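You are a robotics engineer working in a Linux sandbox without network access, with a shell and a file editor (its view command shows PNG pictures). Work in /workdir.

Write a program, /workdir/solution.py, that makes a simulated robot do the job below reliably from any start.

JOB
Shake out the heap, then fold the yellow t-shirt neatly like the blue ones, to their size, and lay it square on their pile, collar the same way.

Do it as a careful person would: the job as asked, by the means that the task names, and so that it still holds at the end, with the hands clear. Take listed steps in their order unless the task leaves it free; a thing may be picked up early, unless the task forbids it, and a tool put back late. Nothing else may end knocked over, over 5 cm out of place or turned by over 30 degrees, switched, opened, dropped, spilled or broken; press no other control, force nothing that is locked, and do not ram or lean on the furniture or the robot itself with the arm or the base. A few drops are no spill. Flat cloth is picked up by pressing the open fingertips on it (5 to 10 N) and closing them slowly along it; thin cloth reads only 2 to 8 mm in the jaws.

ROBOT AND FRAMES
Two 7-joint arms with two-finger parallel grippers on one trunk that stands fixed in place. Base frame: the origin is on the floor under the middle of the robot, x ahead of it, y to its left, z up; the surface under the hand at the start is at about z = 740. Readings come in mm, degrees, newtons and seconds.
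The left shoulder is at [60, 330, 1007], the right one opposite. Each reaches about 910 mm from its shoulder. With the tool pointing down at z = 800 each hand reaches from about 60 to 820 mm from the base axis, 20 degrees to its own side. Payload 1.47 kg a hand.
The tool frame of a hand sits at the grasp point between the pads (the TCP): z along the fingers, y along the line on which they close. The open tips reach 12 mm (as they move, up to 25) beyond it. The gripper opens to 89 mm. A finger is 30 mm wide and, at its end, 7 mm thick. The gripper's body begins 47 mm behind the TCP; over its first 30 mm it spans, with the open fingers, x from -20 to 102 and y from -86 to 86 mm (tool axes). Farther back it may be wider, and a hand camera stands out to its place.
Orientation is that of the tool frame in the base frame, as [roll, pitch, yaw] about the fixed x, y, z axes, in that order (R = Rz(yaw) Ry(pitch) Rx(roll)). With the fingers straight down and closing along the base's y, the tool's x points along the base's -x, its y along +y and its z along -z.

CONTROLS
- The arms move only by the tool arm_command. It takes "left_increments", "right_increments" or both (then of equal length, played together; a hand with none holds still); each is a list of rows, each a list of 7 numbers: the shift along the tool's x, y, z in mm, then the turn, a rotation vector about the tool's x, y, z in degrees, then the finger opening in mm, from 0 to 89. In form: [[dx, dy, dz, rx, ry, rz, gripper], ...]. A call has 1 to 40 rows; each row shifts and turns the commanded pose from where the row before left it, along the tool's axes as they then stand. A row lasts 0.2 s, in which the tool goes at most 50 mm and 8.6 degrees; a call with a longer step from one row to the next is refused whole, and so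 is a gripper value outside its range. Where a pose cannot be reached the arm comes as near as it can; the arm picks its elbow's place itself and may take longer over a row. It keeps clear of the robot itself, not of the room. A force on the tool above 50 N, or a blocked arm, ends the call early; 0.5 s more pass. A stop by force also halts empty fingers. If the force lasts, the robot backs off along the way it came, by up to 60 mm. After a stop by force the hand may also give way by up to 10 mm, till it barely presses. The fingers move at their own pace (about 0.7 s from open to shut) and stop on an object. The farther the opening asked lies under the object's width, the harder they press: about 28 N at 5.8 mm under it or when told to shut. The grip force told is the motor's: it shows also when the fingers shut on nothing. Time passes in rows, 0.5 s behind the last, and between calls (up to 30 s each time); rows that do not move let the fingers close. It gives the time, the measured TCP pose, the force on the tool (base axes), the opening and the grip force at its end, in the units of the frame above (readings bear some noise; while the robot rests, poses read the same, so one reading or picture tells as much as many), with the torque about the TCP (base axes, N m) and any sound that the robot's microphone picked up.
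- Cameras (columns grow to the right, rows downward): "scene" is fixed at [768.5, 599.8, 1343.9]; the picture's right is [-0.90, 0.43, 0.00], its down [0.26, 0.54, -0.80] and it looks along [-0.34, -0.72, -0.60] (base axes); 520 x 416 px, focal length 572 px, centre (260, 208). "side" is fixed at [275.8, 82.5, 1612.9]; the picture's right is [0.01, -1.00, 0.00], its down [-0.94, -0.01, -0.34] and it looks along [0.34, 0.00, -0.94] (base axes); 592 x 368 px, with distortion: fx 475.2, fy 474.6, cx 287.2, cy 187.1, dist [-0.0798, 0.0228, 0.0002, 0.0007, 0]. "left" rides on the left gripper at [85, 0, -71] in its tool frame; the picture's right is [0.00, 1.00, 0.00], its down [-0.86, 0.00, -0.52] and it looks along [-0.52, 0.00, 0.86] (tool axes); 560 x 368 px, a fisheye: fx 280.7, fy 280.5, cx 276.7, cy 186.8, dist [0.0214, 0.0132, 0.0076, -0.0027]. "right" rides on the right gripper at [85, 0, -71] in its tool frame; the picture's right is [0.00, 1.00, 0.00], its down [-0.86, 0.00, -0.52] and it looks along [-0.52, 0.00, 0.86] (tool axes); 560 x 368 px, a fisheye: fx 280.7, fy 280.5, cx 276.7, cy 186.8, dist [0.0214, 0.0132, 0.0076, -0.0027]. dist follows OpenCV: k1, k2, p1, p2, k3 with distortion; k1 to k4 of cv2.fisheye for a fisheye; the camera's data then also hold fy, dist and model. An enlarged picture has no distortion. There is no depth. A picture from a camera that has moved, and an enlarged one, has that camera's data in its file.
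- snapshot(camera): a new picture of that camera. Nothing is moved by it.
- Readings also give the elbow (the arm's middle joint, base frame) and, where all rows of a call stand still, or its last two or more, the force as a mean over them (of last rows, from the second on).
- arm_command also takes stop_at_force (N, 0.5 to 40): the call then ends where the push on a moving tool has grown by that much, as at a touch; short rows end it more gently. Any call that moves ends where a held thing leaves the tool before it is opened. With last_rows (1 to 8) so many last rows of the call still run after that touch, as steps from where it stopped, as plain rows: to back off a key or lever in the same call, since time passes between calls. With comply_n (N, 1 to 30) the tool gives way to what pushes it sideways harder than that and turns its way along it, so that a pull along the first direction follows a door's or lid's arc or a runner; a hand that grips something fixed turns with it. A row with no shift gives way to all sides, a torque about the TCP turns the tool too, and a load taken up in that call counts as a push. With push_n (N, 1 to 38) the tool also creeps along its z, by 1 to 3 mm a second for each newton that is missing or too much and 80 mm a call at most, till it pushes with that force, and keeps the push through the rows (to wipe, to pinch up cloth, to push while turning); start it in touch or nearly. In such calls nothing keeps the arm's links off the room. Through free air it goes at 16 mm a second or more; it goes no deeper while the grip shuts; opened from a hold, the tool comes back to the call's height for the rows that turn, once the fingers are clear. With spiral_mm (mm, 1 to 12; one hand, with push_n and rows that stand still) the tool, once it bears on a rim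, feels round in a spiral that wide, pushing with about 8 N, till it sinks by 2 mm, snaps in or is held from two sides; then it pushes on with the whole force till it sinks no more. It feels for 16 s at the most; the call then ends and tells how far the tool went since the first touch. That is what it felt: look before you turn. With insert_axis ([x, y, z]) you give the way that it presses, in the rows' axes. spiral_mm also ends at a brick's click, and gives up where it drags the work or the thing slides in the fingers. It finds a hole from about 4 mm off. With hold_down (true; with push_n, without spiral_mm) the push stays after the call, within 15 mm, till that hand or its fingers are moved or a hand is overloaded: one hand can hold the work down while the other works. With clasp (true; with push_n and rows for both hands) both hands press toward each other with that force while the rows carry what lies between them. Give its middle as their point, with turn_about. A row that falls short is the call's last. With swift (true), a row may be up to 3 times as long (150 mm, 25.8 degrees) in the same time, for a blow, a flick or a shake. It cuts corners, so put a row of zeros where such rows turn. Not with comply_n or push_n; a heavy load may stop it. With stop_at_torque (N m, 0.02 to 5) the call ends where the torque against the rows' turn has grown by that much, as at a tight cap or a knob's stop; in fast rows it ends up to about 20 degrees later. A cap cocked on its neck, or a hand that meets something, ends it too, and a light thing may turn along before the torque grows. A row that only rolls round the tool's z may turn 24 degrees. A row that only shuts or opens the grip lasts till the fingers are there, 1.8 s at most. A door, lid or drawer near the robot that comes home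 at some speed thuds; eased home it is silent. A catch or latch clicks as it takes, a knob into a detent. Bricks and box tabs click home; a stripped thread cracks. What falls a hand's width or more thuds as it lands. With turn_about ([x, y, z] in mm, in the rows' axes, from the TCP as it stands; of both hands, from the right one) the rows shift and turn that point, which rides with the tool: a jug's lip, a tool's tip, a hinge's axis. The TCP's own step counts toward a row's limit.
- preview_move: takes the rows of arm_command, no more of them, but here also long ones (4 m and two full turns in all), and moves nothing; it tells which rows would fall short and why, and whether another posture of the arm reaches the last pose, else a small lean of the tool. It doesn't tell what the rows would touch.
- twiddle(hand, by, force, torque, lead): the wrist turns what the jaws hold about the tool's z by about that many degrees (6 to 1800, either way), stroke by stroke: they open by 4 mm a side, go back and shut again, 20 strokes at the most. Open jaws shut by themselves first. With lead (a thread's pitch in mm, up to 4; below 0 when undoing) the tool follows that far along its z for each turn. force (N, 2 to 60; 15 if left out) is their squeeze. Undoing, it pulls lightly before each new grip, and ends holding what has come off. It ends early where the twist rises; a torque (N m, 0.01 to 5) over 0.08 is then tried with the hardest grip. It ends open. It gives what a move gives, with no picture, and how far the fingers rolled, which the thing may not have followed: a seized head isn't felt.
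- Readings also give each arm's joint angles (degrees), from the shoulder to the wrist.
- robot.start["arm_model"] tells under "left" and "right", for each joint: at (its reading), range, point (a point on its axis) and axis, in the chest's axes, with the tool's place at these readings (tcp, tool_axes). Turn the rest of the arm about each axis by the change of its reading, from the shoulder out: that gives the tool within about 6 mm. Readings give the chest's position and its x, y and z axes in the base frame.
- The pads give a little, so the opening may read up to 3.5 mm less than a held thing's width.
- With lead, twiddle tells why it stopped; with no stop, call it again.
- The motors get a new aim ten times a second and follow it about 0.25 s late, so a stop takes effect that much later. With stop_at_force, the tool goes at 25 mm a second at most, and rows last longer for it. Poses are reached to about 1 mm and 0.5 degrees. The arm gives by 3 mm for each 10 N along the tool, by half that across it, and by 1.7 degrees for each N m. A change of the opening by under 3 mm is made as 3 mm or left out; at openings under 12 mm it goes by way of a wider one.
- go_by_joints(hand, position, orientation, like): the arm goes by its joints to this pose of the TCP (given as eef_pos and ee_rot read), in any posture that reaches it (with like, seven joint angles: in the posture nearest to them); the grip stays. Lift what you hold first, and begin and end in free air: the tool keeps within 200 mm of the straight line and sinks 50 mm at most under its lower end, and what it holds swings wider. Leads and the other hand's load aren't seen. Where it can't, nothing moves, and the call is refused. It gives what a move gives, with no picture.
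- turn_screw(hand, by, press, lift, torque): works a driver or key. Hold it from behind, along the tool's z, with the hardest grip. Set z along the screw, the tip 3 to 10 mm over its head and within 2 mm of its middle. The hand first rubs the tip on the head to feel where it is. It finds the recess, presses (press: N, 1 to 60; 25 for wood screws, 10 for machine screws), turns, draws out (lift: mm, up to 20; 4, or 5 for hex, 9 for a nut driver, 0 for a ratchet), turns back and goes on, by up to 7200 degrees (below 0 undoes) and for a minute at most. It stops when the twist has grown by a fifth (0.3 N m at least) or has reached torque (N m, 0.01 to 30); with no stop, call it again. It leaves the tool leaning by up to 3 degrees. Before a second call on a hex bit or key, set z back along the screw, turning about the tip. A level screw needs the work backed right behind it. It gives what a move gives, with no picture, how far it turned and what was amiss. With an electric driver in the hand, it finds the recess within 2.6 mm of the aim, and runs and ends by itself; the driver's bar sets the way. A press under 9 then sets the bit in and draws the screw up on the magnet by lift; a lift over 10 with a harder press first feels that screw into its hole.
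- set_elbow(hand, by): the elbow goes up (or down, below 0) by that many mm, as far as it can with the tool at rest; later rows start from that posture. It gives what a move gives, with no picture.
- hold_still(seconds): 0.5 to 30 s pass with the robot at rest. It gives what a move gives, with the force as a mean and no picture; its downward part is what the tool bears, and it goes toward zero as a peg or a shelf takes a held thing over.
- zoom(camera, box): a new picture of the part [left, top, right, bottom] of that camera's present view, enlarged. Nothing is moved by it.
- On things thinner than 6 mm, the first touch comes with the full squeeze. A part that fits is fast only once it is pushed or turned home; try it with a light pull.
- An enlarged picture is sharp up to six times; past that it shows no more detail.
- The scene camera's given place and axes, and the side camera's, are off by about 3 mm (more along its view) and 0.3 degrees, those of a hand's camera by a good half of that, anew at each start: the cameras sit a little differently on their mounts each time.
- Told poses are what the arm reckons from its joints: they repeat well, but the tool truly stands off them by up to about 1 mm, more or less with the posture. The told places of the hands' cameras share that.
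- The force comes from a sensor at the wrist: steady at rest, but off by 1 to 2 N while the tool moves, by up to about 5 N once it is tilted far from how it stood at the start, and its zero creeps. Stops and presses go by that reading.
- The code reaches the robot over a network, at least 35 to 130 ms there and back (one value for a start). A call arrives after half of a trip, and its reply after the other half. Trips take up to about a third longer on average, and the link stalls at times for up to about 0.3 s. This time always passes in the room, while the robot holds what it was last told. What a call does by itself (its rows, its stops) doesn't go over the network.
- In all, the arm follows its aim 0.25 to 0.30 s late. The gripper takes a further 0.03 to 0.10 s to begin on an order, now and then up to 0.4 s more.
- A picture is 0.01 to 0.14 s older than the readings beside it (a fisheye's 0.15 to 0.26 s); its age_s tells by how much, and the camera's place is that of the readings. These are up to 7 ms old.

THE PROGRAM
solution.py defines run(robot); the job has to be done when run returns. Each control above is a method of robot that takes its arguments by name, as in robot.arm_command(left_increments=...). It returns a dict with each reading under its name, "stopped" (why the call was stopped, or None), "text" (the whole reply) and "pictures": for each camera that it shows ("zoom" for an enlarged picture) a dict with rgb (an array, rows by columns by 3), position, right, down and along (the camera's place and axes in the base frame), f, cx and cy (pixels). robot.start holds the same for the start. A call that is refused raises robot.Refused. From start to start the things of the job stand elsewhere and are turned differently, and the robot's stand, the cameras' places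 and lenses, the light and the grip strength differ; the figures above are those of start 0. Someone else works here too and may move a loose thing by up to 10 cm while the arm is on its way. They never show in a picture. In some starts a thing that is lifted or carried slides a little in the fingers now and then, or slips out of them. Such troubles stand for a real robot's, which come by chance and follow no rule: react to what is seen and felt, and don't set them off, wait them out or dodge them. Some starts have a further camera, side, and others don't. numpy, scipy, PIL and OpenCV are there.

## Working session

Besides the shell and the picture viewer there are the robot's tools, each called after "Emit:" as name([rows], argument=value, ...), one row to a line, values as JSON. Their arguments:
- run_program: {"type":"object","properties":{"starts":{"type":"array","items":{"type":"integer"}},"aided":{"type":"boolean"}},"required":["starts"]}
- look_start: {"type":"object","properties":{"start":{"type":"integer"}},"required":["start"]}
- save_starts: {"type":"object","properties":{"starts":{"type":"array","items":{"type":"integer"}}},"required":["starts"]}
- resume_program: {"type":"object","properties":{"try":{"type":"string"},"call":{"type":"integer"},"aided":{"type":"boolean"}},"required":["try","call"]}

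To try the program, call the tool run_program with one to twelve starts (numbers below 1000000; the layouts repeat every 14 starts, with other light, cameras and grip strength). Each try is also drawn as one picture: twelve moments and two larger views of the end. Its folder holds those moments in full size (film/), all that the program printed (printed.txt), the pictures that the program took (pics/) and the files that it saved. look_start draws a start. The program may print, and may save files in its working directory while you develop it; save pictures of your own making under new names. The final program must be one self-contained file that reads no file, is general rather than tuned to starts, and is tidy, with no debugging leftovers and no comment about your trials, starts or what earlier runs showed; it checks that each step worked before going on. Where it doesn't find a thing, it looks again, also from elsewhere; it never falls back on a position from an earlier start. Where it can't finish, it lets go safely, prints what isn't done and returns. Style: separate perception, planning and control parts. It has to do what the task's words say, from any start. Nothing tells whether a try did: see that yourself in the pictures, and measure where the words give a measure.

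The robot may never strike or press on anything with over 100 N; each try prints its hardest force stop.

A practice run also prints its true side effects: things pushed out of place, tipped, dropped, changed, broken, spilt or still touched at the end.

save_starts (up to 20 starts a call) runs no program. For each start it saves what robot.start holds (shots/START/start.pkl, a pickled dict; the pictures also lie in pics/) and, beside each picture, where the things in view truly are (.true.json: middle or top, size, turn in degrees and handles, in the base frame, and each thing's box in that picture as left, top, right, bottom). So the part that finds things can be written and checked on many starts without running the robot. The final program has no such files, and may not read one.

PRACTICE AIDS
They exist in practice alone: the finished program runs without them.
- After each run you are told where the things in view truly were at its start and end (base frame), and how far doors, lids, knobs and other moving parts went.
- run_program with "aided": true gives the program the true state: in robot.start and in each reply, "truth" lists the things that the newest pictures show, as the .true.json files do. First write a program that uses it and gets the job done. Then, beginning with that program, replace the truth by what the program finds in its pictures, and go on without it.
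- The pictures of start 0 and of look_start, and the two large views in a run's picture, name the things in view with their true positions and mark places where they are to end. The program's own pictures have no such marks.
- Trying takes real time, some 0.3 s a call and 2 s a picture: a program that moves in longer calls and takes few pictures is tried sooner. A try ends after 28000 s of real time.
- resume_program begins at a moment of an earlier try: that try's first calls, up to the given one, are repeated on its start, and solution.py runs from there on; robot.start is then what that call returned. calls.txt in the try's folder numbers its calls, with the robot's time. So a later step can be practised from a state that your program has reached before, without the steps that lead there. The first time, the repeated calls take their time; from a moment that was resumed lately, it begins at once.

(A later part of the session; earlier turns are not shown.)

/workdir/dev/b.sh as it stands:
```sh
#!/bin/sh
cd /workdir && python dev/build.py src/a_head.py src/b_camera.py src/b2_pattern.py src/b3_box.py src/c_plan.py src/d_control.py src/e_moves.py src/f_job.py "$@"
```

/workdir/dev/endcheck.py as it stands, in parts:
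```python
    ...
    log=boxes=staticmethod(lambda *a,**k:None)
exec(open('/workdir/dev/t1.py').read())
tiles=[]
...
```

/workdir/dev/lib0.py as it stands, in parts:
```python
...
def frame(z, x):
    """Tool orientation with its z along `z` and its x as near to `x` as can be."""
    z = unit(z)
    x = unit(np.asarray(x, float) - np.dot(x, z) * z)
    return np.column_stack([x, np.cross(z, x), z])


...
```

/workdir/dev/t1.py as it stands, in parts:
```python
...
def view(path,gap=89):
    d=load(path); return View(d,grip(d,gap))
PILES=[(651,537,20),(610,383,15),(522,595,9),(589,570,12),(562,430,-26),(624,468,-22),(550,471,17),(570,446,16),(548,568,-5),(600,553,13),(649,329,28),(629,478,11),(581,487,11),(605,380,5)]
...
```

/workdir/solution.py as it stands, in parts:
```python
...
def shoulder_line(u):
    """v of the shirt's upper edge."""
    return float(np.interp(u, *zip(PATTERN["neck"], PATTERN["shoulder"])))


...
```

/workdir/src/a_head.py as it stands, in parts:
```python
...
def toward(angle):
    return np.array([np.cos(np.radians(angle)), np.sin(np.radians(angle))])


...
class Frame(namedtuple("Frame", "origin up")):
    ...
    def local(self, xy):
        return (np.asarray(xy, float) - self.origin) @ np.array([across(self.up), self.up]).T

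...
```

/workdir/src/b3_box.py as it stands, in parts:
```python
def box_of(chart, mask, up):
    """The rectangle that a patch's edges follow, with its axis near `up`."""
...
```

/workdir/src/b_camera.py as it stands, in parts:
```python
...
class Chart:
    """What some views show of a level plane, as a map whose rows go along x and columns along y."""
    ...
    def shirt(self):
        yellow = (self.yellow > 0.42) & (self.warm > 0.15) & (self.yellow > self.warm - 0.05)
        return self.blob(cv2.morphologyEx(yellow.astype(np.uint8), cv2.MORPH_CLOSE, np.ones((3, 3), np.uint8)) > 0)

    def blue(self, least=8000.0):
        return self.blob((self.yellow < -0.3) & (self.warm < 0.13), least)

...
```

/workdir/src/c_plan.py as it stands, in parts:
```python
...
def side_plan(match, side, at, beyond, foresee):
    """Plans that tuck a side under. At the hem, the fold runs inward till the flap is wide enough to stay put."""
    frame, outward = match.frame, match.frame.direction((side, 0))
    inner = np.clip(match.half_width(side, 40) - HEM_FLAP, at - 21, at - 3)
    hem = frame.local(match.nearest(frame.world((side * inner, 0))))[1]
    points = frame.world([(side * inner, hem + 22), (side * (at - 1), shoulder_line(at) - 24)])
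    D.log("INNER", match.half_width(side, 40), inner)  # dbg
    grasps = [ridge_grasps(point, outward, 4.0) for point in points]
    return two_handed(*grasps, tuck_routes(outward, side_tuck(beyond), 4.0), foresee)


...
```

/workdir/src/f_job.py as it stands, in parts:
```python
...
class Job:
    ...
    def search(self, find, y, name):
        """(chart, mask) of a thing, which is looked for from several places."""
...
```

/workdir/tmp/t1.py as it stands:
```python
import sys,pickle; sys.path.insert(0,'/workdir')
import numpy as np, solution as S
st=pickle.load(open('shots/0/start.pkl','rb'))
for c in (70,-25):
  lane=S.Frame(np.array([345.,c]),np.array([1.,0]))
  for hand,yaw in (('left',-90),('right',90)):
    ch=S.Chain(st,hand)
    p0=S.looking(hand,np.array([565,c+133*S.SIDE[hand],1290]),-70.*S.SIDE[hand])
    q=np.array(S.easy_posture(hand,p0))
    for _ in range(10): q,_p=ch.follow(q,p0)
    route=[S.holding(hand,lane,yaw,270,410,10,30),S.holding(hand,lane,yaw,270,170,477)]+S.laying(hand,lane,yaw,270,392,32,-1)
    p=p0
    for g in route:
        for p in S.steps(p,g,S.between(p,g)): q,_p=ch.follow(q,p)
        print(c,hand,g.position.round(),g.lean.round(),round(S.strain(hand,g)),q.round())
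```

View /workdir/tmp/m1.jpg

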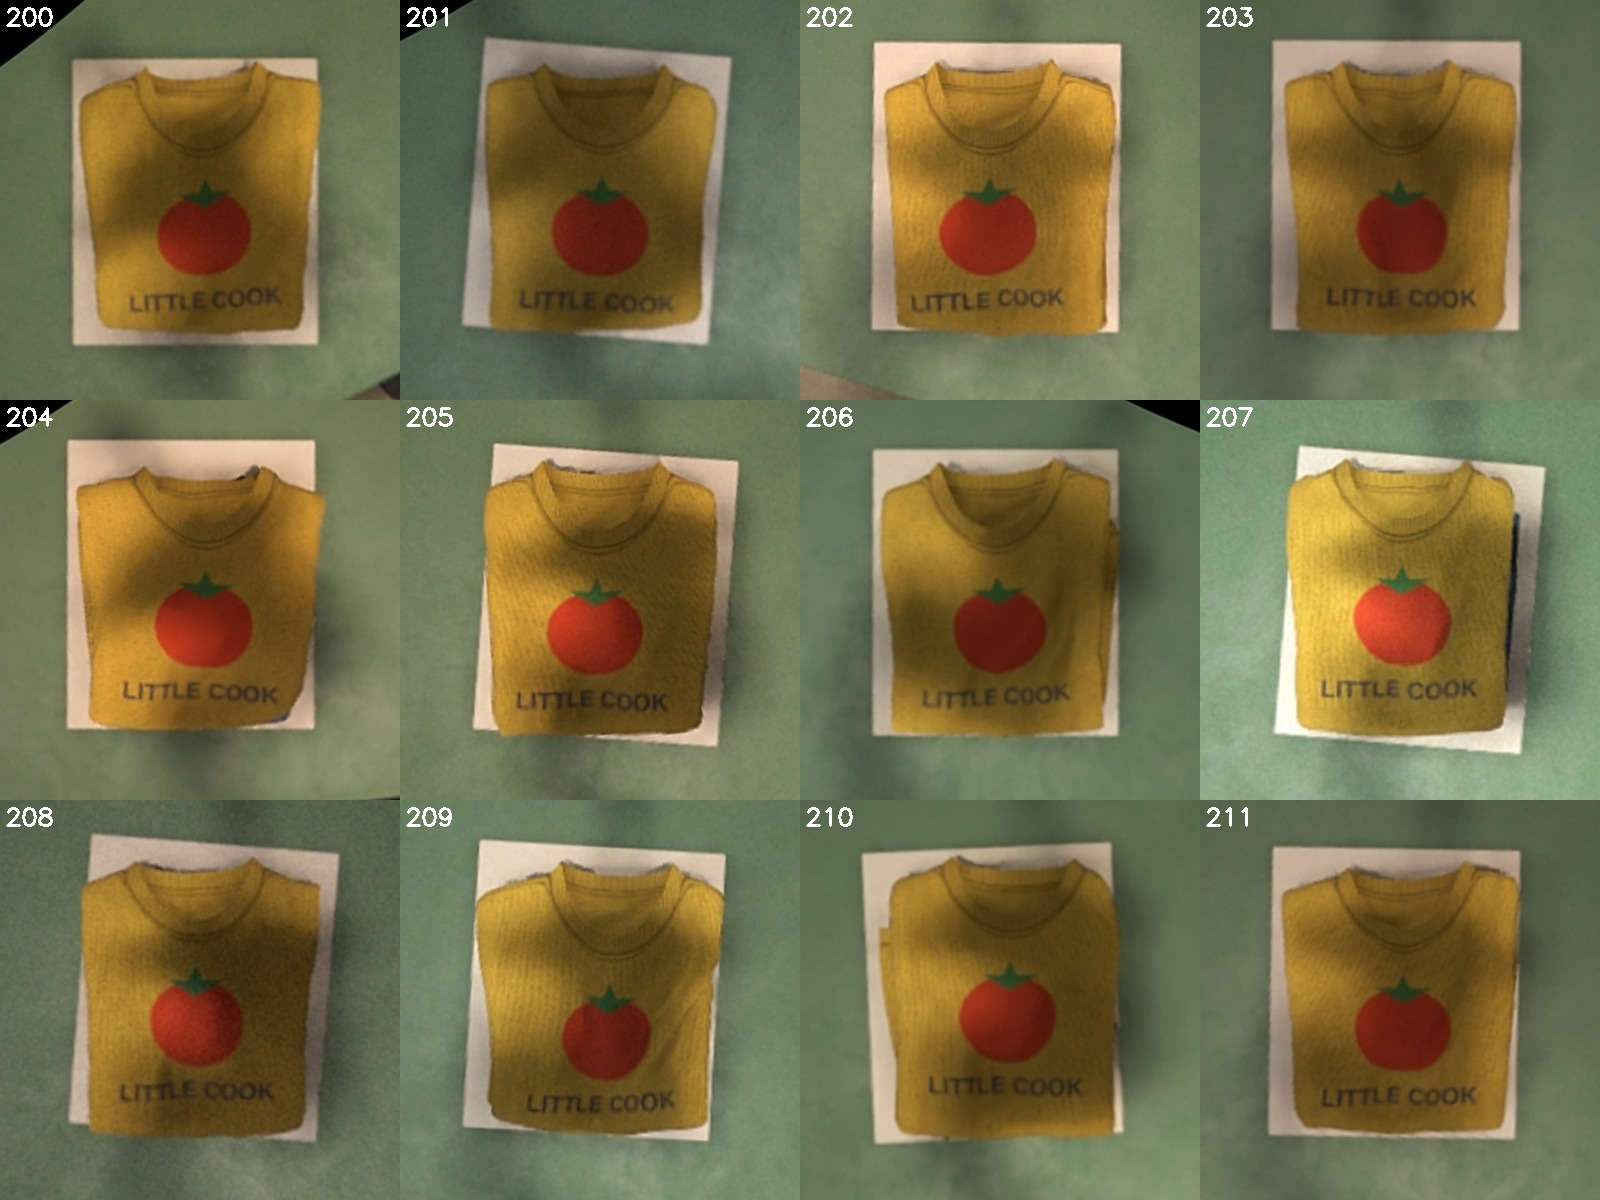

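```bash
cd /workdir; cat > dev/allpics.py <<'E'
# python dev/allpics.py run start [from to] : charts of all looks of a try
import sys,glob,re,cv2,numpy as np
run,s=sys.argv[1:3]; lo,hi=(int(sys.argv[3]),int(sys.argv[4])) if len(sys.argv)>3 else (0,9999)
sys.argv=sys.argv[:1]; __name__='x'
exec(open('/workdir/dev/t1.py').read())
F=sorted(f for f in glob.glob(f'/workdir/runs/{run}_start{s}/pics/*.png') if re.search('_(left|right).png',f))
N=[int(f.split('/')[-1][:3]) for f in F]
tiles=[];i=0
while i<len(F):
    grp=[F[i]]
    if i+1<len(F) and N[i+1]==N[i]+1 and 'left' in F[i] and 'right' in F[i+1]: grp.append(F[i+1])
    n=N[i]; i+=len(grp)
    if not lo<=n<=hi or n==0: continue
    c=Chart([view(f) for f in grp],5,size=(800,1100),corner=(200,-400),step=3.5)
    im=np.clip(c.rgb,0,255).astype(np.uint8)[::-1,::-1,::-1].copy()
    cv2.putText(im,f'{n} '+''.join(f.split('_')[-1][0] for f in grp),(3,15),0,0.5,(255,255,255),1); tiles.append(im)
tiles=tiles[:35]
while len(tiles)%5: tiles.append(tiles[0]*0)
cv2.imwrite('/workdir/tmp/m1.jpg',np.vstack([np.hstack(tiles[i:i+5]) for i in range(0,len(tiles),5)]),[1,88])
print(len(tiles))
E
python dev/allpics.py 025 209 100 300; sed -n 1,12p runs/025_start209/calls.txt
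```

```text
20
1 2.8 s go_by_joints
2 5.1 s go_by_joints
3 6.1 s arm_command
4 6.2 s snapshot
5 6.3 s snapshot
6 8.7 s go_by_joints
7 9.7 s arm_command
8 9.7 s snapshot
9 11.2 s arm_command
10 14.6 s arm_command
11 15.6 s arm_command
12 17.1 s go_by_joints
```

View /workdir/tmp/m1.jpg

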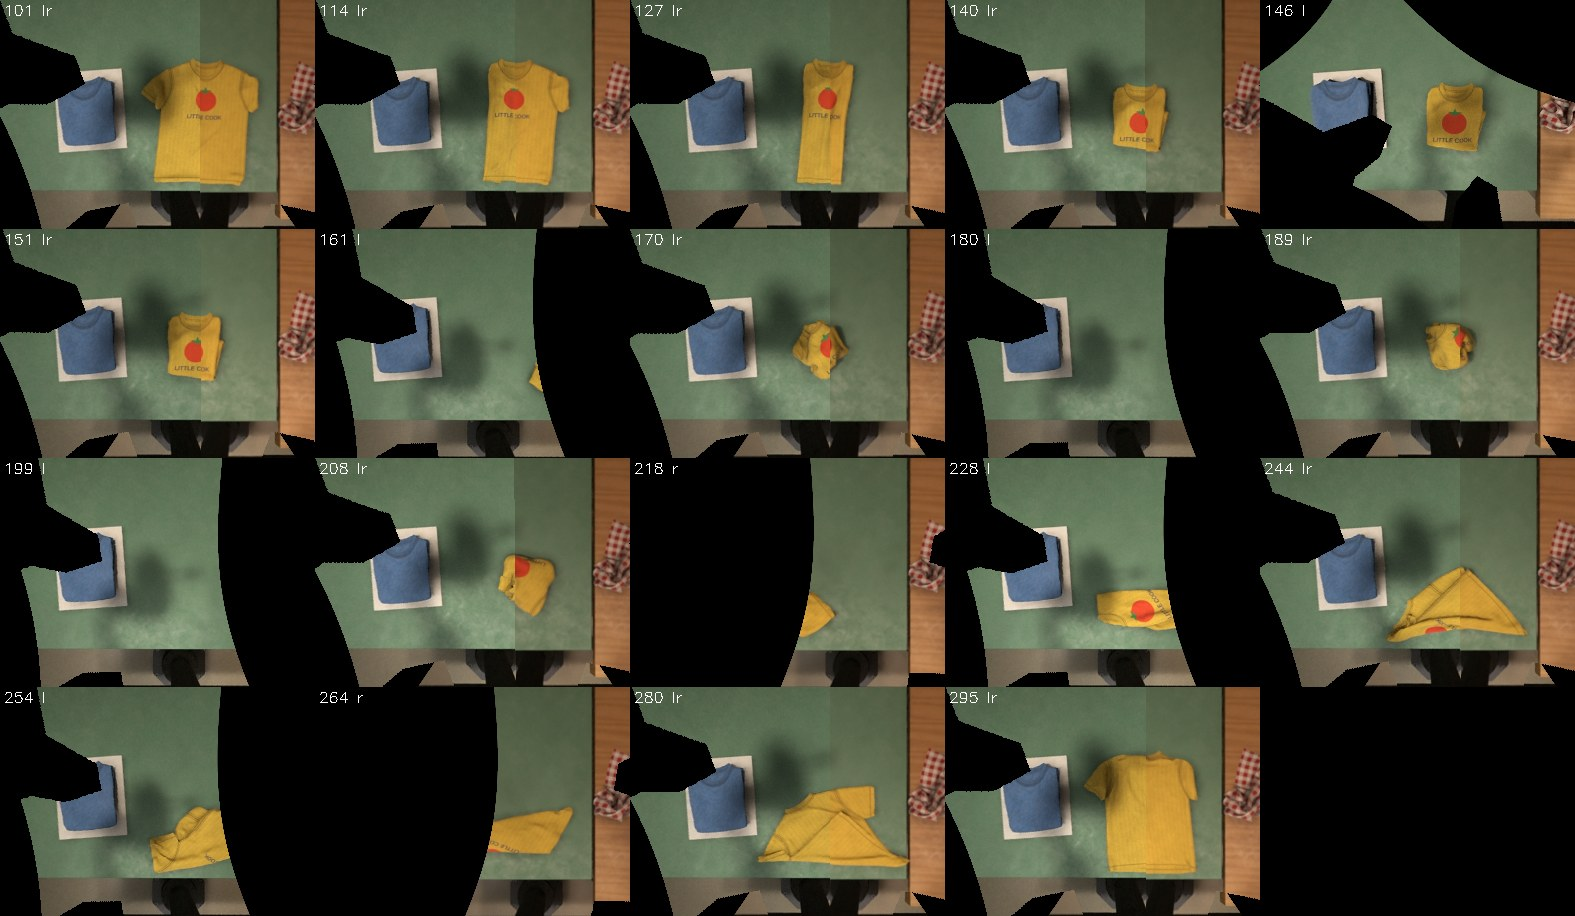

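```bash
cd /workdir; python dev/allpics.py 025 205 14 260
```

```text
25
```

View /workdir/tmp/m1.jpg

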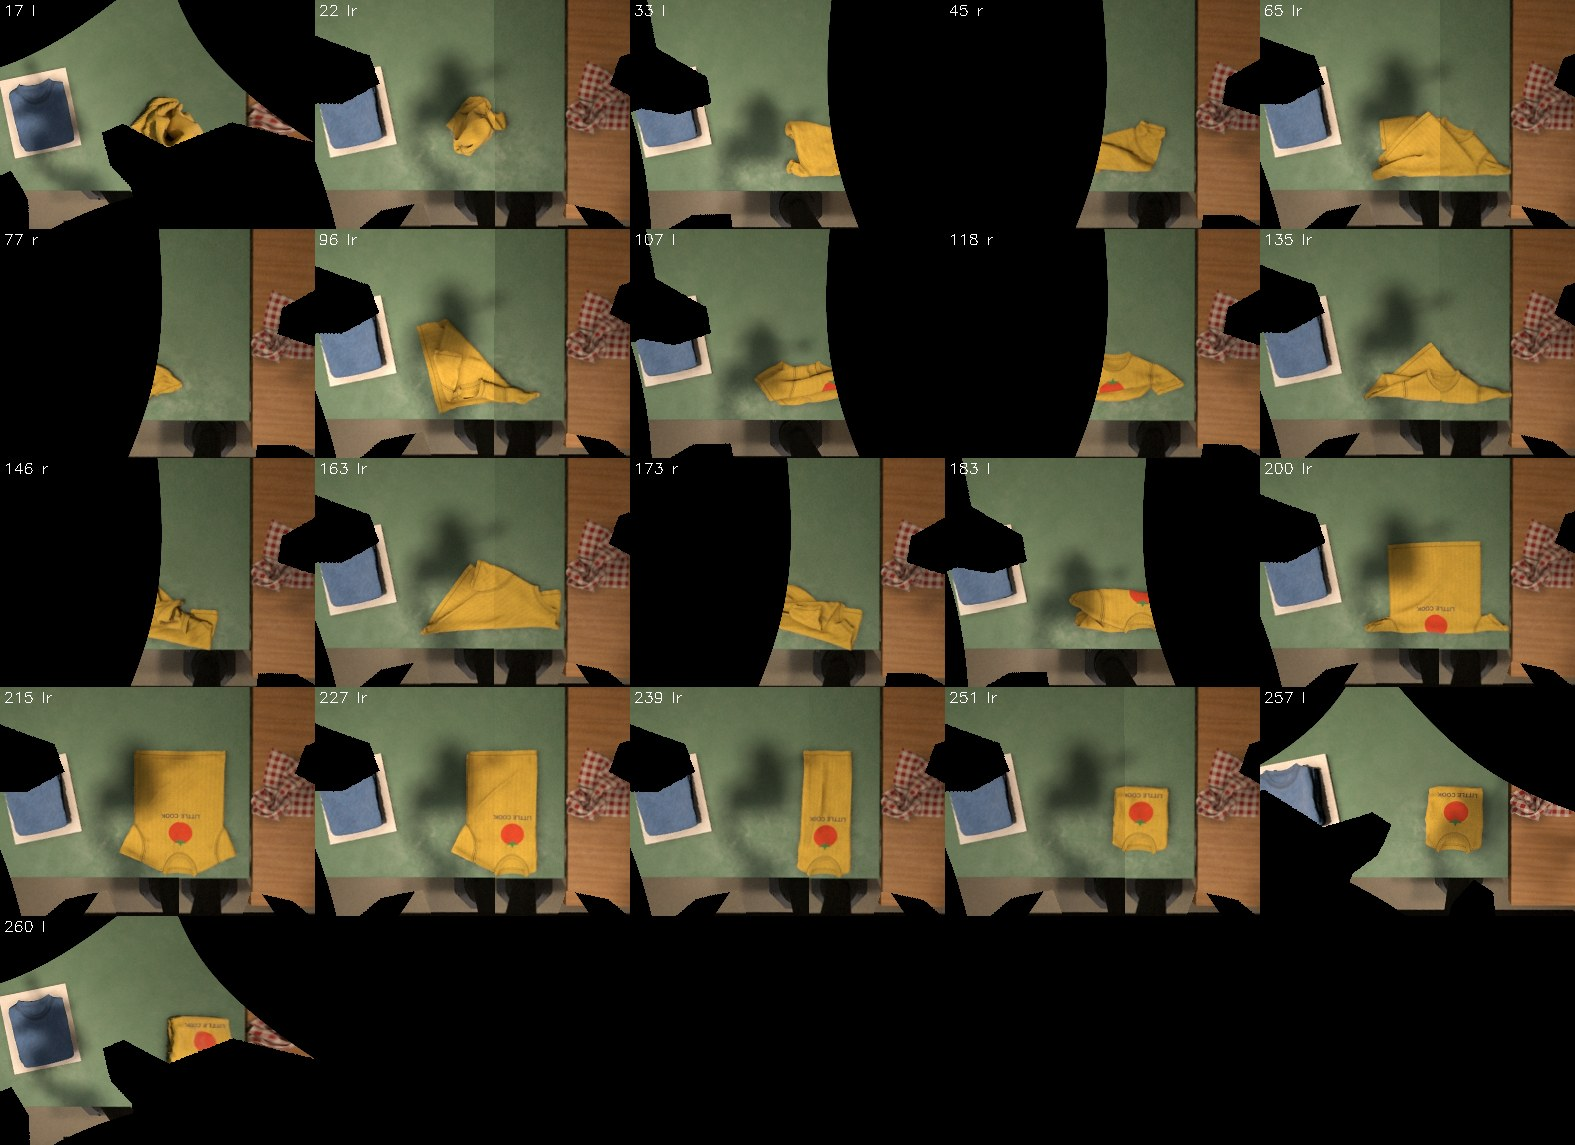

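```bash
cd /workdir; cat > dev/taper.py <<'E'
import sys,glob,re,cv2,numpy as np
run,starts=sys.argv[1],sys.argv[2:]
sys.argv=sys.argv[:1]; __name__='x'
class D:
    log=boxes=staticmethod(lambda *a,**k:None)
exec(open('/workdir/dev/t1.py').read())
def prof(c,m,b):
    u,v=b.frame.local(c.xy[m]).T
    return [int(round(np.ptp(u[abs(v-k)<5]))) for k in (-85,-50,0,40,75)], int(np.ptp(u)), int(np.ptp(v))
A=[]
for s in starts:
    L=sorted(glob.glob(f'/workdir/runs/{run}_start{s}/pics/*_left.png'))
    px,py,pa=PILES[int(s)%14]
    c=Chart([view(L[-1])],64,step=1.0,corner=(px-200,py-200),size=(400,400)); m=c.shirt(); b=box_of(c,m,toward(pa)); y=prof(c,m,b)
    c=Chart([view(L[3])],38,step=1.0,corner=(px-200,py-200),size=(400,400)); m=c.blue(); b=box_of(c,m,toward(pa)); bl=prof(c,m,b)
    print(s,'yellow',y,'blue',bl); A.append([*y[0],*y[1:],*bl[0],*bl[1:]])
print(np.mean(A,0).round(),np.std(A,0).round(1))
E
python dev/taper.py 025 $(seq 200 211)
```

```text
200 yellow ([172, 176, 186, 195, 201], 201, 226) blue ([172, 174, 178, 178, 178], 179, 220)
201 yellow ([176, 173, 179, 189, 192], 192, 223) blue ([173, 176, 180, 180, 180], 181, 221)
202 yellow ([175, 176, 181, 189, 192], 192, 230) blue ([173, 175, 179, 180, 180], 181, 221)
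203 yellow ([173, 172, 181, 188, 193], 192, 227) blue ([174, 176, 180, 180, 181], 181, 222)
204 yellow ([173, 180, 193, 201, 207], 207, 218) blue ([173, 177, 180, 179, 180], 181, 222)
205 yellow ([177, 181, 190, 192, 194], 194, 228) blue ([171, 175, 178, 178, 179], 179, 219)
206 yellow ([178, 180, 191, 199, 191], 199, 231) blue ([170, 174, 177, 178, 179], 179, 218)
207 yellow ([175, 177, 180, 189, 189], 190, 230) blue ([174, 177, 180, 180, 181], 181, 221)
208 yellow ([181, 179, 185, 195, 199], 199, 232) blue ([173, 176, 180, 180, 181], 182, 222)
209 yellow ([183, 181, 190, 203, 206], 207, 226) blue ([172, 176, 179, 179, 180], 180, 221)
210 yellow ([181, 182, 193, 201, 190], 201, 234) blue ([174, 177, 181, 181, 182], 182, 223)
211 yellow ([176, 180, 188, 194, 197], 198, 226) blue ([172, 175, 179, 180, 180], 181, 221)
[177. 178. 186. 195. 196. 198. 228. 173. 176. 179. 179. 180. 181. 221.] [3.3 3.1 4.9 5.1 5.9 5.5 4.1 1.2 1.  1.1 1.  1.  1.  1.3]
```

```bash
cd /workdir; cat dev/edges.py; python dev/edges.py 024 100 101 102 103 104 105 106 107 108 111 112 113; sed -i 's/c=Chart(\[view(L\[3\])\]/c=Chart([view(L[3])]/' dev/taper.py; for s in 100 103; do ls runs/024_start$s/pics | tail -6; done
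```

```text
# final corners (truth) in the top blue shirt's frame
import sys,re,json,numpy as np
for s in sys.argv[2:]:
    L=open(f'/workdir/runs/{sys.argv[1]}_start{s}/log.txt').read().split('\n')
    C=[re.search(r' C (\[\[.*?\]\])',l) for l in L if ' mv ' in l and ' C [[' in l][-1][1]
    l=[l for l in L if ' mv ' in l and ' C [[' in l][-1]
    m=re.search(r'\| (\[\[.*?\]\]) (\[.*?\]) ([\d.]+) (\d+)',l); neck=np.array(json.loads(m[2]))[:2]
    B=[json.loads(re.search(r'BLUE (\[\[.*\]\])',l)[1]) for l in L if 'BLUE' in l]
    b=B[-1][0]; a=np.radians(b[2]); U=np.array([np.cos(a),np.sin(a)]); A=np.array([-U[1],U[0]])
    loc=(np.array(json.loads(C))-b[:2])@np.array([A,U]).T
    loc=sorted(loc.round().astype(int).tolist(),key=lambda p:(p[1]>0,p[0]))
    print(s,loc,'neck',((neck-b[:2])@np.array([A,U]).T).round(),'top',m[4],'blue moved',np.round(np.array(b)-B[0][0]),len(B[-1]))
100 [[-86, -100], [83, -104], [-92, 101], [103, 91]] neck [ -4. 110.] top 822 blue moved [-7 -1  0] 3
101 [[-83, -119], [93, -91], [-107, 91], [74, 106]] neck [-16. 107.] top 826 blue moved [-1  0  1] 1
102 [[-83, -106], [82, -96], [-95, 103], [92, 101]] neck [-11. 113.] top 825 blue moved [0 0 0] 2
103 [[-93, -110], [83, -113], [-91, 96], [89, 97]] neck [  4. 104.] top 821 blue moved [-7  3  0] 3
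104 [[-84, -105], [91, -108], [-94, 97], [94, 100]] neck [  3. 111.] top 820 blue moved [-3 -3 -1] 3
105 [[-82, -107], [87, -104], [-100, 93], [98, 94]] neck [ 14. 107.] top 823 blue moved [-9 -3 -1] 3
106 [[-86, -123], [83, -105], [-95, 95], [81, 106]] neck [ -9. 109.] top 820 blue moved [-3  1 -1] 2
107 [[-77, -100], [88, -103], [-83, 104], [115, 95]] neck [ 17. 111.] top 825 blue moved [-9 -3  0] 1
108 [[-91, -96], [88, -110], [-70, 102], [107, 95]] neck [ 30. 101.] top 822 blue moved [-2 -1  1] 3
111 [[-86, -119], [86, -113], [-110, 97], [84, 105]] neck [ 10. 115.] top 816 blue moved [-4  3  2] 3
112 [[-84, -114], [84, -102], [-110, 96], [76, 109]] neck [-19. 111.] top 821 blue moved [-7 -2  1] 3
113 [[-78, -95], [92, -101], [-101, 88], [107, 85]] neck [  2. 109.] top 821 blue moved [-3 -3 -1] 3
428_zoom.json
428_zoom.png
431_right.json
431_right.png
432_zoom.json
432_zoom.png
209_zoom.json
209_zoom.png
212_right.json
212_right.png
213_zoom.json
213_zoom.png
```

```bash
cd /workdir; cp -r src old/src_v6; python - <<'E'
p='src/c_plan.py'; s=open(p).read()
a='(side * (at - 1), shoulder_line(at) - 24)'; assert s.count(a)==1
open(p,'w').write(s.replace(a,'(side * (at - 5), shoulder_line(at) - 24)'))
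E
sh dev/b.sh -final; diff solution.py old/final_v1.py; timeout 500 python dev/mock.py "[2]" 2>&1 | grep -v reach | tail; cp solution.py old/final_v2.py
```

```text
868c868
<     points = frame.world([(side * inner, hem + 22), (side * (at - 5), shoulder_line(at) - 24)])
---
>     points = frame.world([(side * inner, hem + 22), (side * (at - 1), shoulder_line(at) - 24)])
== layout 2 class 1
The yellow t-shirt lies folded on the pile.
t 227.5 cpu 22
```

Emit:
run_program(starts=[212,213,214,215,216,217,218,219,220,221,222,223])

```text
start 212: the program ran to its end; ended at 361 s after 178 calls; force stops 0; side effects: none; picture: runs/026_start212/film.png
truly, at the start (base frame, mm): yellow t-shirt middle [555.0, 148.0, 775.0], its own corners (two of the hem, then the upper outer ends) [[562.0, 192.0, 741.0], [582.0, 142.0, 742.0], [564.0, 32.0, 741.0], [497.0, 188.0, 741.0]], the middle of its top edge [554.0, 118.0, 796.0], 18% lying open; napkin middle [619.0, -275.0, 753.0], its own corners [[577.0, -243.0, 741.0], [625.0, -181.0, 743.0], [789.0, -253.0, 741.0], [544.0, -397.0, 741.0]], 41% lying open
truly, at the end (base frame, mm): yellow t-shirt middle [514.0, 591.0, 801.0], its own corners (two of the hem, then the upper outer ends) [[596.0, 640.0, 798.0], [609.0, 561.0, 796.0], [544.0, 554.0, 812.0], [555.0, 586.0, 804.0]], the middle of its top edge [627.0, 603.0, 804.0], 28% lying open; folded blue t-shirt middle [516.0, 592.0, 779.0], turned -82.0 degrees; folded blue t-shirt middle [528.0, 603.0, 758.0], turned -84.0 degrees; white laundry board middle [521.0, 598.0, 744.0], turned -83.0 degrees
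The yellow t-shirt lies folded on the pile.

start 213: the program ran to its end; ended at 406 s after 194 calls; force stops 0; side effects: none; picture: runs/026_start213/film.png
truly, at the start (base frame, mm): yellow t-shirt middle [554.0, 148.0, 775.0], its own corners (two of the hem, then the upper outer ends) [[562.0, 192.0, 741.0], [582.0, 142.0, 742.0], [564.0, 33.0, 741.0], [497.0, 188.0, 741.0]], the middle of its top edge [554.0, 119.0, 796.0], 18% lying open; napkin middle [619.0, -275.0, 753.0], its own corners [[577.0, -242.0, 741.0], [625.0, -181.0, 743.0], [789.0, -252.0, 741.0], [544.0, -397.0, 741.0]], 41% lying open; folded blue t-shirt middle [589.0, 570.0, 779.0], turned -78.0 degrees; folded blue t-shirt middle [600.0, 582.0, 758.0], turned -80.0 degrees; white laundry board middle [593.0, 576.0, 744.0], turned -79.0 degrees
truly, at the end (base frame, mm): yellow t-shirt middle [578.0, 564.0, 801.0], its own corners (two of the hem, then the upper outer ends) [[657.0, 626.0, 796.0], [670.0, 559.0, 791.0], [617.0, 594.0, 795.0], [619.0, 532.0, 802.0]], the middle of its top edge [691.0, 577.0, 791.0], 29% lying open; folded blue t-shirt middle [582.0, 570.0, 779.0], turned -77.0 degrees
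The yellow t-shirt lies folded on the pile.

start 214: the program ran to its end; ended at 549 s after 266 calls; force stops 0; side effects: none; picture: runs/026_start214/film.png
truly, at the start (base frame, mm): yellow t-shirt middle [552.0, 26.0, 772.0], its own corners (two of the hem, then the upper outer ends) [[631.0, 31.0, 741.0], [559.0, 22.0, 741.0], [503.0, 124.0, 741.0], [607.0, -51.0, 741.0]], the middle of its top edge [468.0, 48.0, 745.0], 20% lying open; napkin middle [620.0, -375.0, 753.0], its own corners [[577.0, -342.0, 741.0], [625.0, -281.0, 743.0], [789.0, -352.0, 741.0], [544.0, -497.0, 741.0]], 41% lying open; folded blue t-shirt middle [562.0, 430.0, 779.0], turned -116.0 degrees; folded blue t-shirt middle [571.0, 434.0, 758.0], turned -118.0 degrees; white laundry board middle [569.0, 431.0, 744.0], turned -117.0 degrees
truly, at the end (base frame, mm): yellow t-shirt middle [557.0, 432.0, 801.0], its own corners (two of the hem, then the upper outer ends) [[654.0, 407.0, 792.0], [614.0, 341.0, 797.0], [609.0, 450.0, 803.0], [578.0, 368.0, 797.0]], the middle of its top edge [662.0, 381.0, 791.0], 28% lying open; folded blue t-shirt middle [562.0, 430.0, 779.0], turned -116.0 degrees; folded blue t-shirt middle [571.0, 434.0, 758.0], turned -118.0 degrees
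setback: the shirt is not neat: a part sticks out, it is not square
The yellow t-shirt lies folded on the pile.

start 215: the program ran to its end; ended at 1490 s after 726 calls; force stops 0; side effects: none; picture: runs/026_start215/film.png
truly, at the start (base frame, mm): yellow t-shirt middle [558.0, 44.0, 772.0], its own corners (two of the hem, then the upper outer ends) [[479.0, 40.0, 741.0], [551.0, 49.0, 741.0], [607.0, -54.0, 741.0], [503.0, 121.0, 741.0]], the middle of its top edge [642.0, 22.0, 745.0], 20% lying open; napkin middle [620.0, -375.0, 753.0], its own corners [[577.0, -342.0, 741.0], [625.0, -281.0, 743.0], [789.0, -352.0, 741.0], [544.0, -497.0, 741.0]], 41% lying open
truly, at the end (base frame, mm): yellow t-shirt middle [599.0, 474.0, 800.0], its own corners (two of the hem, then the upper outer ends) [[687.0, 460.0, 797.0], [651.0, 397.0, 796.0], [667.0, 487.0, 804.0], [625.0, 406.0, 799.0]], the middle of its top edge [708.0, 430.0, 790.0], 30% lying open; folded blue t-shirt middle [605.0, 480.0, 779.0], turned -112.0 degrees
setback: the shirt is not neat: it does not lie square on the pile
setback: the shirt is not neat: a part sticks out
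setback: the shirt is not neat: a part sticks out
setback: the left hand holds no cloth
setback: the left hand holds no cloth
The yellow t-shirt lies folded on the pile.

start 216: the program ran to its end; ended at 338 s after 175 calls; force stops 0; side effects: none; picture: runs/026_start216/film.png
truly, at the start (base frame, mm): yellow t-shirt middle [552.0, 26.0, 772.0], its own corners (two of the hem, then the upper outer ends) [[631.0, 31.0, 741.0], [559.0, 22.0, 741.0], [503.0, 124.0, 741.0], [607.0, -51.0, 741.0]], the middle of its top edge [468.0, 48.0, 745.0], 20% lying open; napkin middle [620.0, -375.0, 753.0], its own corners [[577.0, -342.0, 741.0], [625.0, -281.0, 743.0], [789.0, -352.0, 741.0], [544.0, -497.0, 741.0]], 41% lying open
truly, at the end (base frame, mm): yellow t-shirt middle [538.0, 465.0, 800.0], its own corners (two of the hem, then the upper outer ends) [[624.0, 520.0, 795.0], [624.0, 443.0, 799.0], [584.0, 522.0, 805.0], [590.0, 447.0, 802.0]], the middle of its top edge [644.0, 502.0, 791.0], 30% lying open; folded blue t-shirt middle [547.0, 471.0, 779.0], turned -73.0 degrees; folded blue t-shirt middle [556.0, 482.0, 758.0], turned -76.0 degrees; white laundry board middle [550.0, 477.0, 744.0], turned -74.0 degrees
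The yellow t-shirt lies folded on the pile.

start 217: the program ran to its end; ended at 998 s after 492 calls; force stops 0; side effects: none; picture: runs/026_start217/film.png
truly, at the start (base frame, mm): yellow t-shirt middle [552.0, 26.0, 772.0], its own corners (two of the hem, then the upper outer ends) [[631.0, 31.0, 741.0], [559.0, 22.0, 741.0], [503.0, 124.0, 741.0], [607.0, -51.0, 741.0]], the middle of its top edge [468.0, 48.0, 745.0], 20% lying open; napkin middle [620.0, -375.0, 753.0], its own corners [[577.0, -342.0, 741.0], [625.0, -281.0, 743.0], [789.0, -352.0, 741.0], [544.0, -497.0, 741.0]], 41% lying open; folded blue t-shirt middle [570.0, 446.0, 779.0], turned -74.0 degrees
truly, at the end (base frame, mm): yellow t-shirt middle [571.0, 441.0, 800.0], its own corners (two of the hem, then the upper outer ends) [[653.0, 504.0, 803.0], [664.0, 433.0, 800.0], [610.0, 486.0, 803.0], [620.0, 424.0, 799.0]], the middle of its top edge [682.0, 464.0, 791.0], 29% lying open; folded blue t-shirt middle [575.0, 442.0, 779.0], turned -76.0 degrees; folded blue t-shirt middle [585.0, 455.0, 758.0], turned -78.0 degrees
setback: the shirt is not neat: its collar does not show in the middle
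setback: the shirt is not neat: it does not lie square on the pile
The yellow t-shirt lies folded on the pile.

start 218: the program ran to its end; ended at 697 s after 345 calls; force stops 0; side effects: none; picture: runs/026_start218/film.png
truly, at the start (base frame, mm): yellow t-shirt middle [554.0, 148.0, 775.0], its own corners (two of the hem, then the upper outer ends) [[562.0, 192.0, 741.0], [582.0, 142.0, 742.0], [564.0, 33.0, 741.0], [497.0, 188.0, 741.0]], the middle of its top edge [554.0, 119.0, 796.0], 18% lying open; folded blue t-shirt middle [548.0, 568.0, 779.0], turned -95.0 degrees; folded blue t-shirt middle [558.0, 566.0, 758.0], turned -98.0 degrees; white laundry board middle [553.0, 572.0, 744.0], turned -97.0 degrees; napkin middle [619.0, -275.0, 753.0], its own corners [[577.0, -242.0, 741.0], [625.0, -181.0, 743.0], [789.0, -252.0, 741.0], [544.0, -397.0, 741.0]], 41% lying open
truly, at the end (base frame, mm): yellow t-shirt middle [524.0, 573.0, 801.0], its own corners (two of the hem, then the upper outer ends) [[608.0, 615.0, 798.0], [614.0, 511.0, 791.0], [579.0, 557.0, 795.0], [565.0, 532.0, 802.0]], the middle of its top edge [642.0, 558.0, 792.0], 29% lying open; folded blue t-shirt middle [537.0, 571.0, 779.0], turned -94.0 degrees; folded blue t-shirt middle [548.0, 570.0, 758.0], turned -97.0 degrees; white laundry board middle [545.0, 575.0, 744.0], turned -96.0 degrees
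setback: the shirt is not neat: its collar does not show in the middle
setback: the left hand holds no cloth
The yellow t-shirt lies folded on the pile.

start 219: the program ran to its end; ended at 315 s after 150 calls; force stops 0; side effects: none; picture: runs/026_start219/film.png
truly, at the start (base frame, mm): yellow t-shirt middle [554.0, 148.0, 775.0], its own corners (two of the hem, then the upper outer ends) [[562.0, 192.0, 741.0], [582.0, 142.0, 742.0], [564.0, 33.0, 741.0], [497.0, 188.0, 741.0]], the middle of its top edge [554.0, 119.0, 796.0], 18% lying open; napkin middle [619.0, -275.0, 753.0], its own corners [[577.0, -242.0, 741.0], [625.0, -181.0, 743.0], [789.0, -252.0, 741.0], [544.0, -397.0, 741.0]], 41% lying open
truly, at the end (base frame, mm): yellow t-shirt middle [595.0, 554.0, 801.0], its own corners (two of the hem, then the upper outer ends) [[660.0, 615.0, 799.0], [688.0, 558.0, 799.0], [648.0, 602.0, 802.0], [631.0, 520.0, 804.0]], the middle of its top edge [702.0, 579.0, 795.0], 28% lying open; folded blue t-shirt middle [595.0, 552.0, 779.0], turned -77.0 degrees
The yellow t-shirt lies folded on the pile.

start 220: the program ran to its end; ended at 337 s after 175 calls; force stops 0; side effects: none; picture: runs/026_start220/film.png
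truly, at the start (base frame, mm): yellow t-shirt middle [558.0, 44.0, 772.0], its own corners (two of the hem, then the upper outer ends) [[479.0, 40.0, 741.0], [551.0, 49.0, 741.0], [607.0, -54.0, 741.0], [503.0, 121.0, 741.0]], the middle of its top edge [642.0, 22.0, 745.0], 20% lying open; folded blue t-shirt middle [649.0, 329.0, 779.0], turned -62.0 degrees; folded blue t-shirt middle [655.0, 333.0, 758.0], turned -64.0 degrees; white laundry board middle [651.0, 335.0, 744.0], turned -63.0 degrees; napkin middle [620.0, -375.0, 753.0], its own corners [[577.0, -342.0, 741.0], [625.0, -281.0, 743.0], [789.0, -352.0, 741.0], [544.0, -497.0, 741.0]], 41% lying open
truly, at the end (base frame, mm): yellow t-shirt middle [634.0, 317.0, 800.0], its own corners (two of the hem, then the upper outer ends) [[702.0, 386.0, 799.0], [738.0, 322.0, 797.0], [647.0, 352.0, 805.0], [687.0, 296.0, 799.0]], the middle of its top edge [743.0, 350.0, 791.0], 29% lying open
The yellow t-shirt lies folded on the pile.

start 221: the program ran to its end; ended at 307 s after 150 calls; force stops 0; side effects: none; picture: runs/026_start221/film.png
truly, at the start (base frame, mm): yellow t-shirt middle [554.0, 148.0, 775.0], its own corners (two of the hem, then the upper outer ends) [[562.0, 192.0, 741.0], [582.0, 142.0, 742.0], [564.0, 33.0, 741.0], [497.0, 188.0, 741.0]], the middle of its top edge [554.0, 119.0, 796.0], 18% lying open; napkin middle [619.0, -275.0, 753.0], its own corners [[577.0, -242.0, 741.0], [625.0, -181.0, 743.0], [789.0, -252.0, 741.0], [544.0, -397.0, 741.0]], 41% lying open; folded blue t-shirt middle [629.0, 478.0, 779.0], turned -79.0 degrees
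truly, at the end (base frame, mm): yellow t-shirt middle [623.0, 480.0, 800.0], its own corners (two of the hem, then the upper outer ends) [[701.0, 540.0, 799.0], [731.0, 448.0, 800.0], [645.0, 517.0, 802.0], [668.0, 448.0, 802.0]], the middle of its top edge [735.0, 494.0, 794.0], 29% lying open
The yellow t-shirt lies folded on the pile.

start 222: the program ran to its end; ended at 572 s after 273 calls; force stops 0; side effects: none; picture: runs/026_start222/film.png
truly, at the start (base frame, mm): yellow t-shirt middle [554.0, 148.0, 775.0], its own corners (two of the hem, then the upper outer ends) [[562.0, 192.0, 741.0], [582.0, 142.0, 742.0], [564.0, 33.0, 741.0], [497.0, 188.0, 741.0]], the middle of its top edge [554.0, 119.0, 796.0], 18% lying open; napkin middle [619.0, -275.0, 753.0], its own corners [[577.0, -242.0, 741.0], [625.0, -181.0, 743.0], [789.0, -252.0, 741.0], [544.0, -397.0, 741.0]], 41% lying open; folded blue t-shirt middle [581.0, 487.0, 779.0], turned -79.0 degrees
truly, at the end (base frame, mm): yellow t-shirt middle [575.0, 486.0, 801.0], its own corners (two of the hem, then the upper outer ends) [[672.0, 527.0, 797.0], [671.0, 477.0, 801.0], [610.0, 471.0, 810.0], [604.0, 462.0, 807.0]], the middle of its top edge [683.0, 487.0, 795.0], 27% lying open; folded blue t-shirt middle [573.0, 485.0, 779.0], turned -80.0 degrees; folded blue t-shirt middle [584.0, 497.0, 758.0], turned -83.0 degrees
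setback: a side's fold came out crooked
The yellow t-shirt lies folded on the pile.

start 223: the program ran to its end; ended at 340 s after 164 calls; force stops 0; side effects: none; picture: runs/026_start223/film.png
truly, at the start (base frame, mm): yellow t-shirt middle [558.0, 44.0, 772.0], its own corners (two of the hem, then the upper outer ends) [[479.0, 40.0, 741.0], [551.0, 49.0, 741.0], [607.0, -54.0, 741.0], [503.0, 121.0, 741.0]], the middle of its top edge [642.0, 22.0, 745.0], 20% lying open; napkin middle [620.0, -375.0, 753.0], its own corners [[577.0, -342.0, 741.0], [625.0, -281.0, 743.0], [789.0, -352.0, 741.0], [544.0, -497.0, 741.0]], 41% lying open; folded blue t-shirt middle [605.0, 380.0, 779.0], turned -85.0 degrees; folded blue t-shirt middle [617.0, 388.0, 758.0], turned -87.0 degrees; white laundry board middle [609.0, 385.0, 744.0], turned -86.0 degrees
truly, at the end (base frame, mm): yellow t-shirt middle [594.0, 384.0, 801.0], its own corners (two of the hem, then the upper outer ends) [[687.0, 424.0, 798.0], [697.0, 339.0, 796.0], [633.0, 378.0, 806.0], [620.0, 411.0, 806.0]], the middle of its top edge [708.0, 384.0, 791.0], 28% lying open; folded blue t-shirt middle [599.0, 383.0, 779.0], turned -84.0 degrees
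The yellow t-shirt lies folded on the pile.
```

```bash
cd /workdir; python dev/taper.py 026 $(seq 212 223); python dev/endcheck.py 026 $(seq 212 223)
```

```text
212 yellow ([175, 172, 177, 184, 186], 185, 224) blue ([171, 175, 178, 178, 179], 179, 220)
213 yellow ([171, 172, 179, 186, 189], 188, 228) blue ([173, 176, 180, 180, 180], 181, 221)
214 yellow ([168, 170, 179, 187, 188], 189, 230) blue ([172, 175, 179, 179, 179], 180, 220)
215 yellow ([169, 173, 180, 188, 191], 192, 236) blue ([173, 176, 180, 180, 180], 181, 221)
216 yellow ([177, 181, 188, 196, 197], 198, 231) blue ([173, 176, 179, 179, 180], 180, 221)
217 yellow ([170, 172, 184, 195, 199], 200, 224) blue ([171, 174, 178, 178, 179], 180, 219)
218 yellow ([179, 177, 180, 190, 186], 195, 233) blue ([173, 176, 180, 180, 179], 180, 221)
219 yellow ([172, 167, 183, 192, 186], 197, 225) blue ([171, 175, 178, 178, 179], 180, 219)
220 yellow ([174, 175, 182, 190, 190], 193, 227) blue ([171, 175, 178, 179, 180], 180, 219)
221 yellow ([175, 179, 186, 191, 187], 191, 227) blue ([172, 175, 179, 179, 180], 180, 220)
222 yellow ([165, 165, 170, 178, 186], 186, 219) blue ([170, 174, 177, 177, 178], 178, 218)
223 yellow ([177, 174, 179, 185, 189], 189, 226) blue ([173, 176, 180, 180, 181], 181, 221)
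[173. 173. 181. 188. 190. 192. 228. 172. 175. 179. 179. 180. 180. 220.] [4.  4.4 4.4 4.8 4.2 4.6 4.3 1.  0.7 1.  1.  0.8 0.8 1. ]
212 size 183 219 off [-1. -3.] turn -2.3 out 5 fill 0.94 collar [  8. 104.] uncov 0 creases 3496
213 size 186 223 off [-4. -6.] turn -3.8 out 6 fill 0.92 collar [ -1. 104.] uncov 0 creases 1860
214 size 186 224 off [ 0. -2.] turn -2.0 out 7 fill 0.91 collar [  3. 107.] uncov 0 creases 3108
215 size 189 232 off [ -3. -19.] turn -3.3 out 8 fill 0.9 collar [  5. 108.] uncov 0 creases 2680
216 size 195 224 off [ 1. -6.] turn -1.4 out 7 fill 0.91 collar [  6. 103.] uncov 0 creases 2076
217 size 197 218 off [-4. 10.] turn -3.9 out 11 fill 0.9 collar [  4. 104.] uncov 0 creases 2352
218 size 190 228 off [  7. -16.] turn 1.0 out 8 fill 0.92 collar [ -4. 107.] uncov 0 creases 2052
219 size 193 219 off [5. 1.] turn 0.4 out 10 fill 0.88 collar [  4. 103.] uncov 0 creases 2888
220 size 190 222 off [ -5. -12.] turn -6.1 out 6 fill 0.92 collar [ -9. 104.] uncov 0 creases 2288
221 size 189 222 off [ 2. -0.] turn 0.8 out 4 fill 0.92 collar [ -6. 104.] uncov 0 creases 2696
222 size 183 212 off [ 2. -2.] turn -5.4 out 9 fill 0.9 collar [ -7. 100.] uncov 0 creases 2184
223 size 185 221 off [ 2. -2.] turn -1.1 out 6 fill 0.93 collar [ -5. 105.] uncov 0 creases 3404
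```

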